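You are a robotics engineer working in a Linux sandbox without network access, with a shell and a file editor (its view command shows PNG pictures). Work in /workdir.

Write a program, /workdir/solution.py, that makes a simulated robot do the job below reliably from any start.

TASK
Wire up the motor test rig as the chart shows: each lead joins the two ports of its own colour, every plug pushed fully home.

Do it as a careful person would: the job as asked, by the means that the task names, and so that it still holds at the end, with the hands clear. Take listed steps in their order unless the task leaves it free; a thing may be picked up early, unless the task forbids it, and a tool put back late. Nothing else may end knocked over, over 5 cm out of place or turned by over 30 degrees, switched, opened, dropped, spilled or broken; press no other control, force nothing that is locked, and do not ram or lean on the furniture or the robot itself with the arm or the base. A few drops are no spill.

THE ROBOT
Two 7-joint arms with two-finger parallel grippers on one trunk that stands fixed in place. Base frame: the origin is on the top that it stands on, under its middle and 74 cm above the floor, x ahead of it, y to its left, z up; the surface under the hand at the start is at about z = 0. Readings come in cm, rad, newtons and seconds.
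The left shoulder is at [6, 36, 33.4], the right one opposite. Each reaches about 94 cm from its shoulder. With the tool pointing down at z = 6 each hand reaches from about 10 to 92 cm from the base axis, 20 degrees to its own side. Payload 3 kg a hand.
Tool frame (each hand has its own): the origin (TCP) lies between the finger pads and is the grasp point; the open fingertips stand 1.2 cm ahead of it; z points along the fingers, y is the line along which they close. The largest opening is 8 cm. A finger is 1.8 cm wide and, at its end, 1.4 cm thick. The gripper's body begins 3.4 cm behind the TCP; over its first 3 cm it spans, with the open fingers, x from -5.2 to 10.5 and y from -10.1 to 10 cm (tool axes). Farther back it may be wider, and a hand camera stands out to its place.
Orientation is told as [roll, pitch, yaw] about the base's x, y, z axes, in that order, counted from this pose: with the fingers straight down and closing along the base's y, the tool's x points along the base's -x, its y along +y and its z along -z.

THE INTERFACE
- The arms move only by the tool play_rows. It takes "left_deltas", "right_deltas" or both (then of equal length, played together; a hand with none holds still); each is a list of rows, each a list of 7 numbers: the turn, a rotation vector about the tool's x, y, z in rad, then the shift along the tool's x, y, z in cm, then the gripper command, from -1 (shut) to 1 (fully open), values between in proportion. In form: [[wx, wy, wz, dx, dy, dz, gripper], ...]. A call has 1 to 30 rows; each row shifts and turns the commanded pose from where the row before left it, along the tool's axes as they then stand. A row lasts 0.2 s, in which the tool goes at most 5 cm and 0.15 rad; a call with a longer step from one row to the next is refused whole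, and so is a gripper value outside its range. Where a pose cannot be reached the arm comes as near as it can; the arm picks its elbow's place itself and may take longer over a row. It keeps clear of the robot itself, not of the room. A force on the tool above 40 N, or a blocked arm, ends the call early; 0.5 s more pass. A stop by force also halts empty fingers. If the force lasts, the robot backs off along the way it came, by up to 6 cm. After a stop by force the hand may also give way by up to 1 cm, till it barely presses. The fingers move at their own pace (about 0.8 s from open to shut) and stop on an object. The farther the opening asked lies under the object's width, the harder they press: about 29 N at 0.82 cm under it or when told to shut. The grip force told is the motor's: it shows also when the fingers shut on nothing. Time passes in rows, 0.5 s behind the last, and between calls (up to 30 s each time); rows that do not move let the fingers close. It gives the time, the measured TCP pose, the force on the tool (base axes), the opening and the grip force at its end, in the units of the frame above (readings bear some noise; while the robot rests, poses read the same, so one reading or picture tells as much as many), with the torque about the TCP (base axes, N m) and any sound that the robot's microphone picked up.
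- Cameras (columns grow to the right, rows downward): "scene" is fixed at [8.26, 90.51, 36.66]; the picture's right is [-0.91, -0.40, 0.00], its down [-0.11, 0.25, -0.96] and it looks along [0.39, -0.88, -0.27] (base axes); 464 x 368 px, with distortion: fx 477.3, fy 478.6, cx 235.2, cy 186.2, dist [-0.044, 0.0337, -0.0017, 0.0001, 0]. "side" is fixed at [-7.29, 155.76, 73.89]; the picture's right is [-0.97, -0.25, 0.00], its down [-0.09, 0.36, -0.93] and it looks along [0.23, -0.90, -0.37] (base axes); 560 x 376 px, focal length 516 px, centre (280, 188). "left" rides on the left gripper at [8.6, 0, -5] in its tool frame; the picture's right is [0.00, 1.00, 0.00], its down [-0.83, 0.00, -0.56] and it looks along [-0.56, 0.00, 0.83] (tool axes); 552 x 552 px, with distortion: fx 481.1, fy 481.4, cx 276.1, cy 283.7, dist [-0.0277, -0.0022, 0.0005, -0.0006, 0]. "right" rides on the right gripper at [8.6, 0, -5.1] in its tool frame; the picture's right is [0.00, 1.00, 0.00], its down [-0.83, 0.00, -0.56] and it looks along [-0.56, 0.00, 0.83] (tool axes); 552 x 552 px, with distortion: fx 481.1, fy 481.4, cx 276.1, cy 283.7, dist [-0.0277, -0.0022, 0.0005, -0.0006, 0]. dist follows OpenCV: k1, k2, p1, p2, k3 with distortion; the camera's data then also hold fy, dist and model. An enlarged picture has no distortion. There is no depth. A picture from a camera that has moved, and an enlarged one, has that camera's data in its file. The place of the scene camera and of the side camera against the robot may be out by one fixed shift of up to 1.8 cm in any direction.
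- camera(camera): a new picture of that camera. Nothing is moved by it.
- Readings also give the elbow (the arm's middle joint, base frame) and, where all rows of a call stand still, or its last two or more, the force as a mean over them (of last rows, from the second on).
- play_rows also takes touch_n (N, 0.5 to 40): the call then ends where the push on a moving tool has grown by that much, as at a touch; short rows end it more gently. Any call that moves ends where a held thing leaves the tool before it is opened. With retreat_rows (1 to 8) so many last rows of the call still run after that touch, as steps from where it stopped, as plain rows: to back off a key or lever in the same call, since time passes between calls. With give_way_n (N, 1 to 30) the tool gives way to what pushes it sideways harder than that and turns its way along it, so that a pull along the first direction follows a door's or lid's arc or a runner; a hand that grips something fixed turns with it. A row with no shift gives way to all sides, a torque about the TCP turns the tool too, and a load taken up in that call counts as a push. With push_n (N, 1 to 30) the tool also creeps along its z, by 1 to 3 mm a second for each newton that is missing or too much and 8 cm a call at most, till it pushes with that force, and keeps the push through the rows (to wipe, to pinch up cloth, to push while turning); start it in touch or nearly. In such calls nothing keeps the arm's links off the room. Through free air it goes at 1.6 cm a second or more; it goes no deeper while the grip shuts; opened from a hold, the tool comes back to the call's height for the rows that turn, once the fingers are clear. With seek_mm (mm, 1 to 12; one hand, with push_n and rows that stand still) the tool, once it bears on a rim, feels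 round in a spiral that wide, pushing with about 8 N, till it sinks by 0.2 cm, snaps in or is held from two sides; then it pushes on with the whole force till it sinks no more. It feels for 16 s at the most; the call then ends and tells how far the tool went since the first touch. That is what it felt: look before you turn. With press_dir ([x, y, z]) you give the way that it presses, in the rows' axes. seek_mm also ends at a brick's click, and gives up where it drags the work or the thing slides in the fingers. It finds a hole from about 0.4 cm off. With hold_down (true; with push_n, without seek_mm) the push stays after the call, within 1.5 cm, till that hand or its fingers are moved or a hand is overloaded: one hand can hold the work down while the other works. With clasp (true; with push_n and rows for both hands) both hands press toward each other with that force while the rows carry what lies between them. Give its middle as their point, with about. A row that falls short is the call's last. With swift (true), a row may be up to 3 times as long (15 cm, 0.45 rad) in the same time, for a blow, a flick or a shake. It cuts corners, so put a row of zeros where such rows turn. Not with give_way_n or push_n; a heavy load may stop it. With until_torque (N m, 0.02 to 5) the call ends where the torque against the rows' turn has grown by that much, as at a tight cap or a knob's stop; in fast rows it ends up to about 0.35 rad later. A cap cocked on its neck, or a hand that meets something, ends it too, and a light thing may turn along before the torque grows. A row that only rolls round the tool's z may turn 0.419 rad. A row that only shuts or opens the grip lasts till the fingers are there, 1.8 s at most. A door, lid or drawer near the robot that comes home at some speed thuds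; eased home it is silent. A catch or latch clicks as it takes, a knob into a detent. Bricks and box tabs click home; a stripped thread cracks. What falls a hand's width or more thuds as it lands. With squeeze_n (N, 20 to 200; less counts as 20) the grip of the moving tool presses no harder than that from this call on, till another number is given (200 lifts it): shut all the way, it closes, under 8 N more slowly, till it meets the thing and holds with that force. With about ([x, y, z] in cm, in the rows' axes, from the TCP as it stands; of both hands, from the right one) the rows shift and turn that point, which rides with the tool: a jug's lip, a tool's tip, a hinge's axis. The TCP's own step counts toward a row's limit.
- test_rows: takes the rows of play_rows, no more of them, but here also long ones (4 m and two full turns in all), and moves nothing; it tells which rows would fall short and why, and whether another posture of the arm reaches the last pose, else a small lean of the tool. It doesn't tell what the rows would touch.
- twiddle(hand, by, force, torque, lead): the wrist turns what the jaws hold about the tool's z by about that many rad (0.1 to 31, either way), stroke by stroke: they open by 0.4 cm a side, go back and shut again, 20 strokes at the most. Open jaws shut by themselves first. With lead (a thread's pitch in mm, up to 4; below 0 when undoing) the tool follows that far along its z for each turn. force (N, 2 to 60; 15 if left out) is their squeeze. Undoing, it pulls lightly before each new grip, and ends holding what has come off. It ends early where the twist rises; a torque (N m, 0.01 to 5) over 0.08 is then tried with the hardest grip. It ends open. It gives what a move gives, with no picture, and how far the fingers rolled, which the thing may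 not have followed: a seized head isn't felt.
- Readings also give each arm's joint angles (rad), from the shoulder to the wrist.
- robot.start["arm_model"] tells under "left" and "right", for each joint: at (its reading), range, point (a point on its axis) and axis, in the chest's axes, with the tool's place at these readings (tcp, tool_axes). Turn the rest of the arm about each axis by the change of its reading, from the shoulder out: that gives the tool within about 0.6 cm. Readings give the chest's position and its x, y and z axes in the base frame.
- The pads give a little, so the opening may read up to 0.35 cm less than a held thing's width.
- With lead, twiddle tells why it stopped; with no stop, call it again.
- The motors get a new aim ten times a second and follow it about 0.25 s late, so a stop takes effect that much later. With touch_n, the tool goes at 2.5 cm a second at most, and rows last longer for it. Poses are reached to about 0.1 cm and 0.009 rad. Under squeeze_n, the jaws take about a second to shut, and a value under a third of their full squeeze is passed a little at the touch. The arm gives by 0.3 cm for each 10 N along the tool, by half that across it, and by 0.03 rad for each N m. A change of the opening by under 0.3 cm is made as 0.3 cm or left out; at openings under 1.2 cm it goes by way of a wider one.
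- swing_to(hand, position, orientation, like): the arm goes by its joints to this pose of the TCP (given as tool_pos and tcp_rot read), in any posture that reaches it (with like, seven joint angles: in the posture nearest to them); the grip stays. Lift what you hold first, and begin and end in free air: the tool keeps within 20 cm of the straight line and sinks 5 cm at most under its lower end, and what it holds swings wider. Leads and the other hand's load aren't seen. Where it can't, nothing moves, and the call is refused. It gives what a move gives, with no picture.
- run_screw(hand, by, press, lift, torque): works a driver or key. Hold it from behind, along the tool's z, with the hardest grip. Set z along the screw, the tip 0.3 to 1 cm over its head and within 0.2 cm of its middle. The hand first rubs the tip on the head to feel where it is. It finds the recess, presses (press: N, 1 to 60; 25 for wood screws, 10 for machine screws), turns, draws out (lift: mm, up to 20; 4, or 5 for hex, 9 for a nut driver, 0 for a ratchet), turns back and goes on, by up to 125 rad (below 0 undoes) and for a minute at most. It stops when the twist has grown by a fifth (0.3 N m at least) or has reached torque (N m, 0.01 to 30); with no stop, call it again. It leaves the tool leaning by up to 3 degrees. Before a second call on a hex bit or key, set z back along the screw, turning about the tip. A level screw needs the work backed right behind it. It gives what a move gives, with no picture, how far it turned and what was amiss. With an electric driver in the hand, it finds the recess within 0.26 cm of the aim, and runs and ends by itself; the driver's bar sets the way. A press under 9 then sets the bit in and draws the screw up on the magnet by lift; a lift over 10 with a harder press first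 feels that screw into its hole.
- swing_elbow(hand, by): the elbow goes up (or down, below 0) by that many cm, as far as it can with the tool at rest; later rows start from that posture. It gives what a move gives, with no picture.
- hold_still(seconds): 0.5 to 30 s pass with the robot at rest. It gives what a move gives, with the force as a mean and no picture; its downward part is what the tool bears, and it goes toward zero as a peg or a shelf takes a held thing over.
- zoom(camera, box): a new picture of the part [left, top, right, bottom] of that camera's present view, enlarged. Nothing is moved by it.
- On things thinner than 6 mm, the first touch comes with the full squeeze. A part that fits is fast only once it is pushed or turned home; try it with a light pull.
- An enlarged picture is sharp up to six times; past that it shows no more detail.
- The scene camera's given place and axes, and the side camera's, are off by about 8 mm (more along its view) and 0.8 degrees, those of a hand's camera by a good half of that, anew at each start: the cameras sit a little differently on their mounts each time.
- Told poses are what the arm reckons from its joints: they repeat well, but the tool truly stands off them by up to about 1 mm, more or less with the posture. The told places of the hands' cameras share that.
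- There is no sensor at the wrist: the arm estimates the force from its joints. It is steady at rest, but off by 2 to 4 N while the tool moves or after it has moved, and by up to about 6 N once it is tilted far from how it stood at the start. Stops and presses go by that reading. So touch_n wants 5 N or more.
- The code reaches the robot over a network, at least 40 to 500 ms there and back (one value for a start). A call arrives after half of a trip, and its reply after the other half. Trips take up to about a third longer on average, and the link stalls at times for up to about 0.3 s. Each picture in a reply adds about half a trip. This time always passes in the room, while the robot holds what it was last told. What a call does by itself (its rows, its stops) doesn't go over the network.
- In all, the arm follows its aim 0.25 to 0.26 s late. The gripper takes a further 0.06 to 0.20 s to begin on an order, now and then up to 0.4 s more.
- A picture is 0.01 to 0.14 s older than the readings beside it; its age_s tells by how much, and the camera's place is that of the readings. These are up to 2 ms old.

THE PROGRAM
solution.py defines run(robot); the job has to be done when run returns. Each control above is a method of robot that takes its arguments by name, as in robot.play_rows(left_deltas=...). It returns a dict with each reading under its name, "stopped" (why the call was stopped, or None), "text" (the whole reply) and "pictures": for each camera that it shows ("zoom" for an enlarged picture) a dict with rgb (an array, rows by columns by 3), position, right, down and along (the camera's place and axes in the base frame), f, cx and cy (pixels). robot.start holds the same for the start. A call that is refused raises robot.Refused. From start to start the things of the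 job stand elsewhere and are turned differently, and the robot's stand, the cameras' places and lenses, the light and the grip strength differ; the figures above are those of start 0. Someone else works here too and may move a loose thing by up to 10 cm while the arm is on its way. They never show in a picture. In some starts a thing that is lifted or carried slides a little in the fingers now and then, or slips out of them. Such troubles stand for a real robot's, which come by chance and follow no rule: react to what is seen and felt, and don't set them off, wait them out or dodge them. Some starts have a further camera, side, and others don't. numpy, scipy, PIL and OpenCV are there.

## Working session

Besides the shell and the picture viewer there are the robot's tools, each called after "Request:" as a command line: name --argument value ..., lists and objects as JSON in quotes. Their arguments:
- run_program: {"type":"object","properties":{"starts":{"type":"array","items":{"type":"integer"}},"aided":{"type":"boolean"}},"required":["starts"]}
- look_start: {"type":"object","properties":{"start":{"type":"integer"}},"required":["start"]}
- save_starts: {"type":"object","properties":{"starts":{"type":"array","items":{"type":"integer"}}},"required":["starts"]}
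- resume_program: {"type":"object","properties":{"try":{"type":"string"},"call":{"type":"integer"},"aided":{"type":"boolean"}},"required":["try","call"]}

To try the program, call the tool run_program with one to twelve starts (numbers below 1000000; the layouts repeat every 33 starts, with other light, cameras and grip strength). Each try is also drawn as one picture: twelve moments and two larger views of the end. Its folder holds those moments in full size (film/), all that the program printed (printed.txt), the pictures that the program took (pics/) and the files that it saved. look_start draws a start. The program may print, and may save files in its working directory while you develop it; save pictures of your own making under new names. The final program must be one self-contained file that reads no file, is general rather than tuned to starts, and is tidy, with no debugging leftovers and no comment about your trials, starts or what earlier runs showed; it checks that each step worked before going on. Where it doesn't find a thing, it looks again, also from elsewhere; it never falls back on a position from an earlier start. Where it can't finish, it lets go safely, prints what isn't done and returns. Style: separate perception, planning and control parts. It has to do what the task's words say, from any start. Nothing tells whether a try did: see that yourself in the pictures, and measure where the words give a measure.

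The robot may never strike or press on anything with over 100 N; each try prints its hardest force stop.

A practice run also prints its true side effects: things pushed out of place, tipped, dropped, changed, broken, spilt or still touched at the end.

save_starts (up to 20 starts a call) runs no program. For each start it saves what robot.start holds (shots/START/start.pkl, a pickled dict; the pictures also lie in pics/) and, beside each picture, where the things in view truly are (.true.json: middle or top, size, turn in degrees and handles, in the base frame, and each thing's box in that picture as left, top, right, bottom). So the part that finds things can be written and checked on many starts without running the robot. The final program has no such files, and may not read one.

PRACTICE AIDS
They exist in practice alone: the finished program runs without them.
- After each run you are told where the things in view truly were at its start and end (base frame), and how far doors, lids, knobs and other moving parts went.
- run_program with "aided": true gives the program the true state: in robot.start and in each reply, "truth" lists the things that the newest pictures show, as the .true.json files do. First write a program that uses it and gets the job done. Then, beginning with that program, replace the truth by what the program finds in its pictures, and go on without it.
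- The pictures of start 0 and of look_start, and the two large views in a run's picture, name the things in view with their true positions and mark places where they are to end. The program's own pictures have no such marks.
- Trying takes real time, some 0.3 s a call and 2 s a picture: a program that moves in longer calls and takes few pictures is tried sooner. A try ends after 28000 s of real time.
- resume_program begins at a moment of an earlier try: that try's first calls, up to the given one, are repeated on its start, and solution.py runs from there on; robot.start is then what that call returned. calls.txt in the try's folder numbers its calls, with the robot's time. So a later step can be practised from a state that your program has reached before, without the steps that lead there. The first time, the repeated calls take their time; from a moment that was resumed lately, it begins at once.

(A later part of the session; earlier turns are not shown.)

View /workdir/dev/a.png

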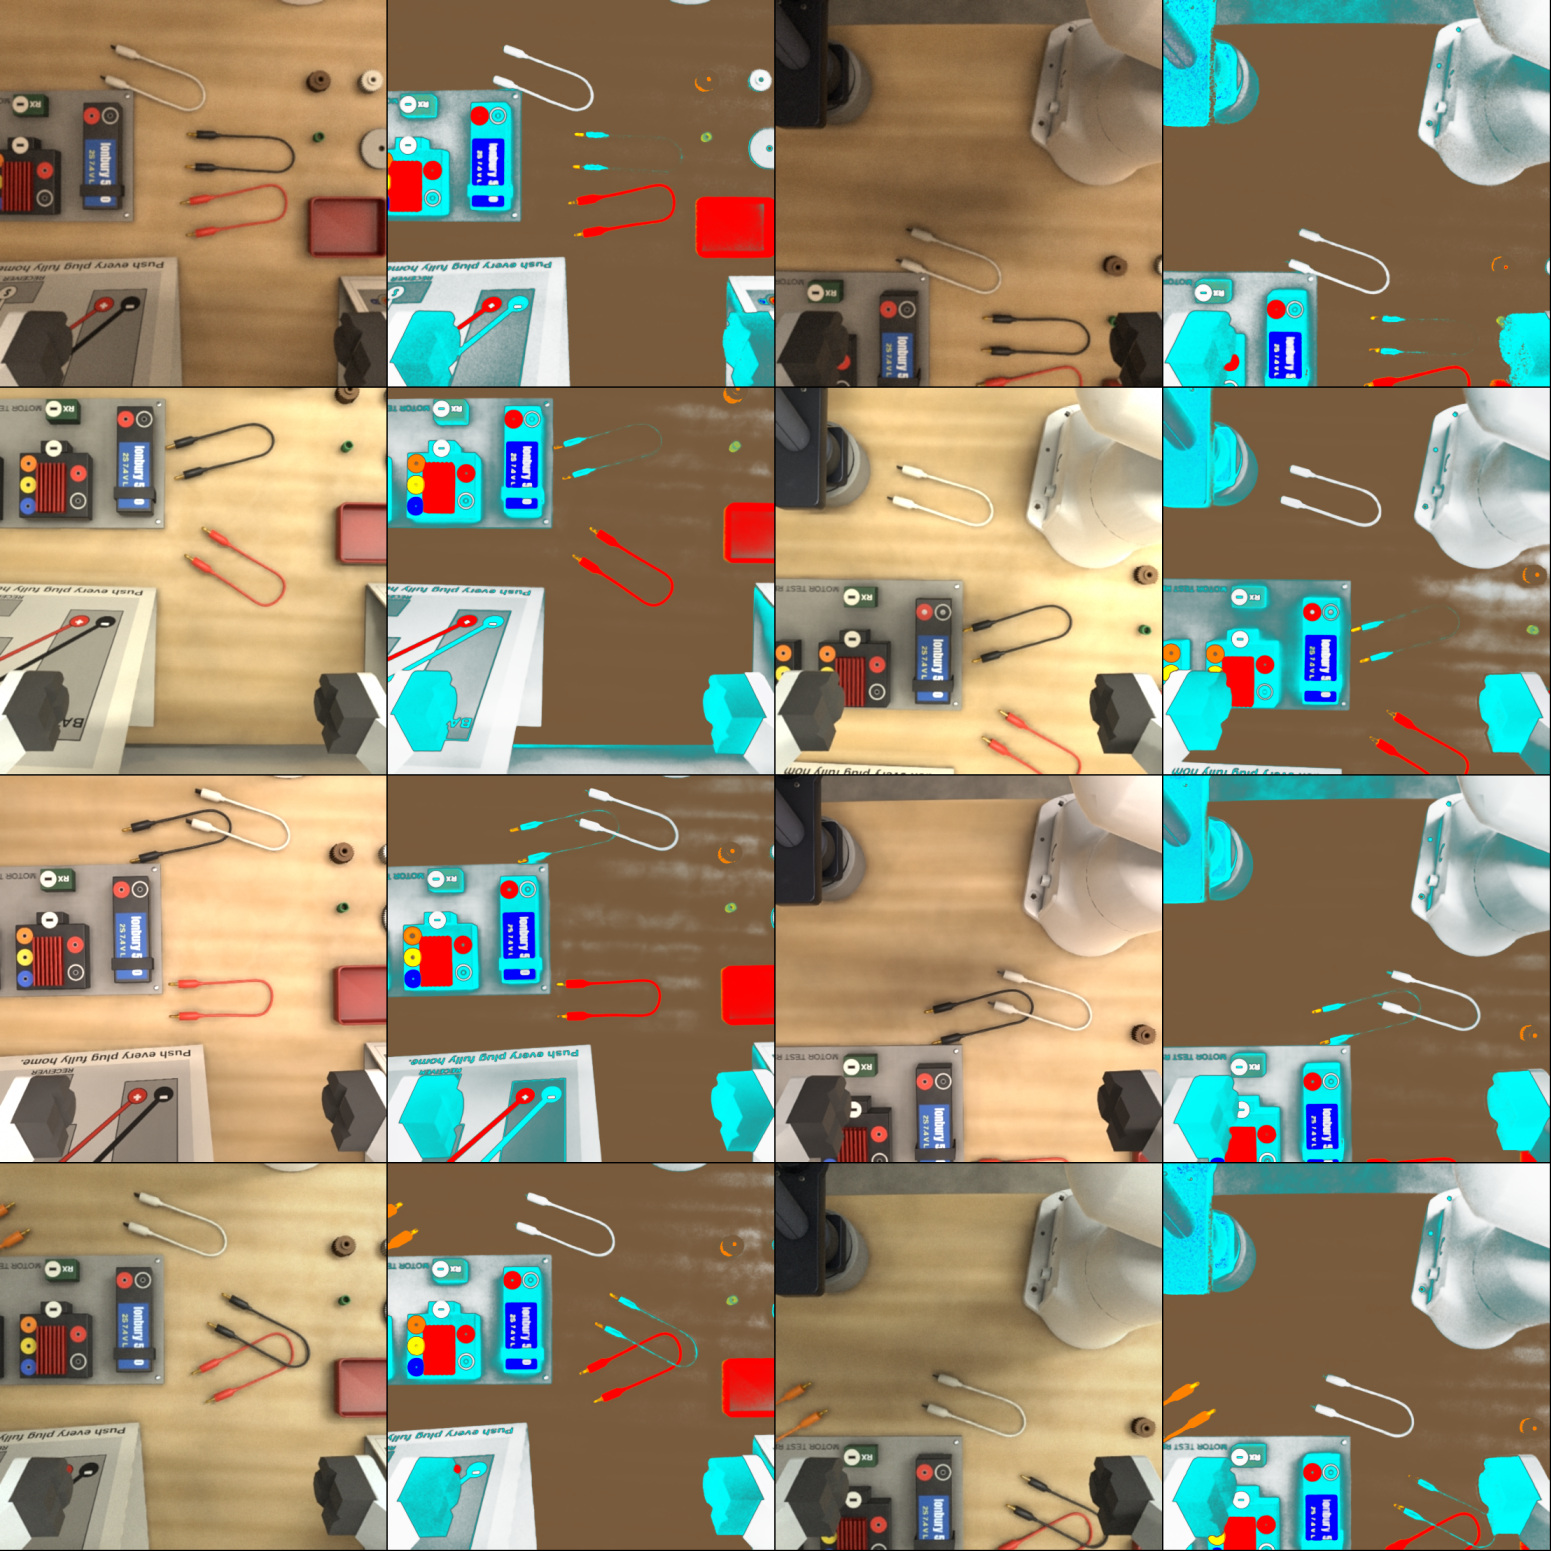

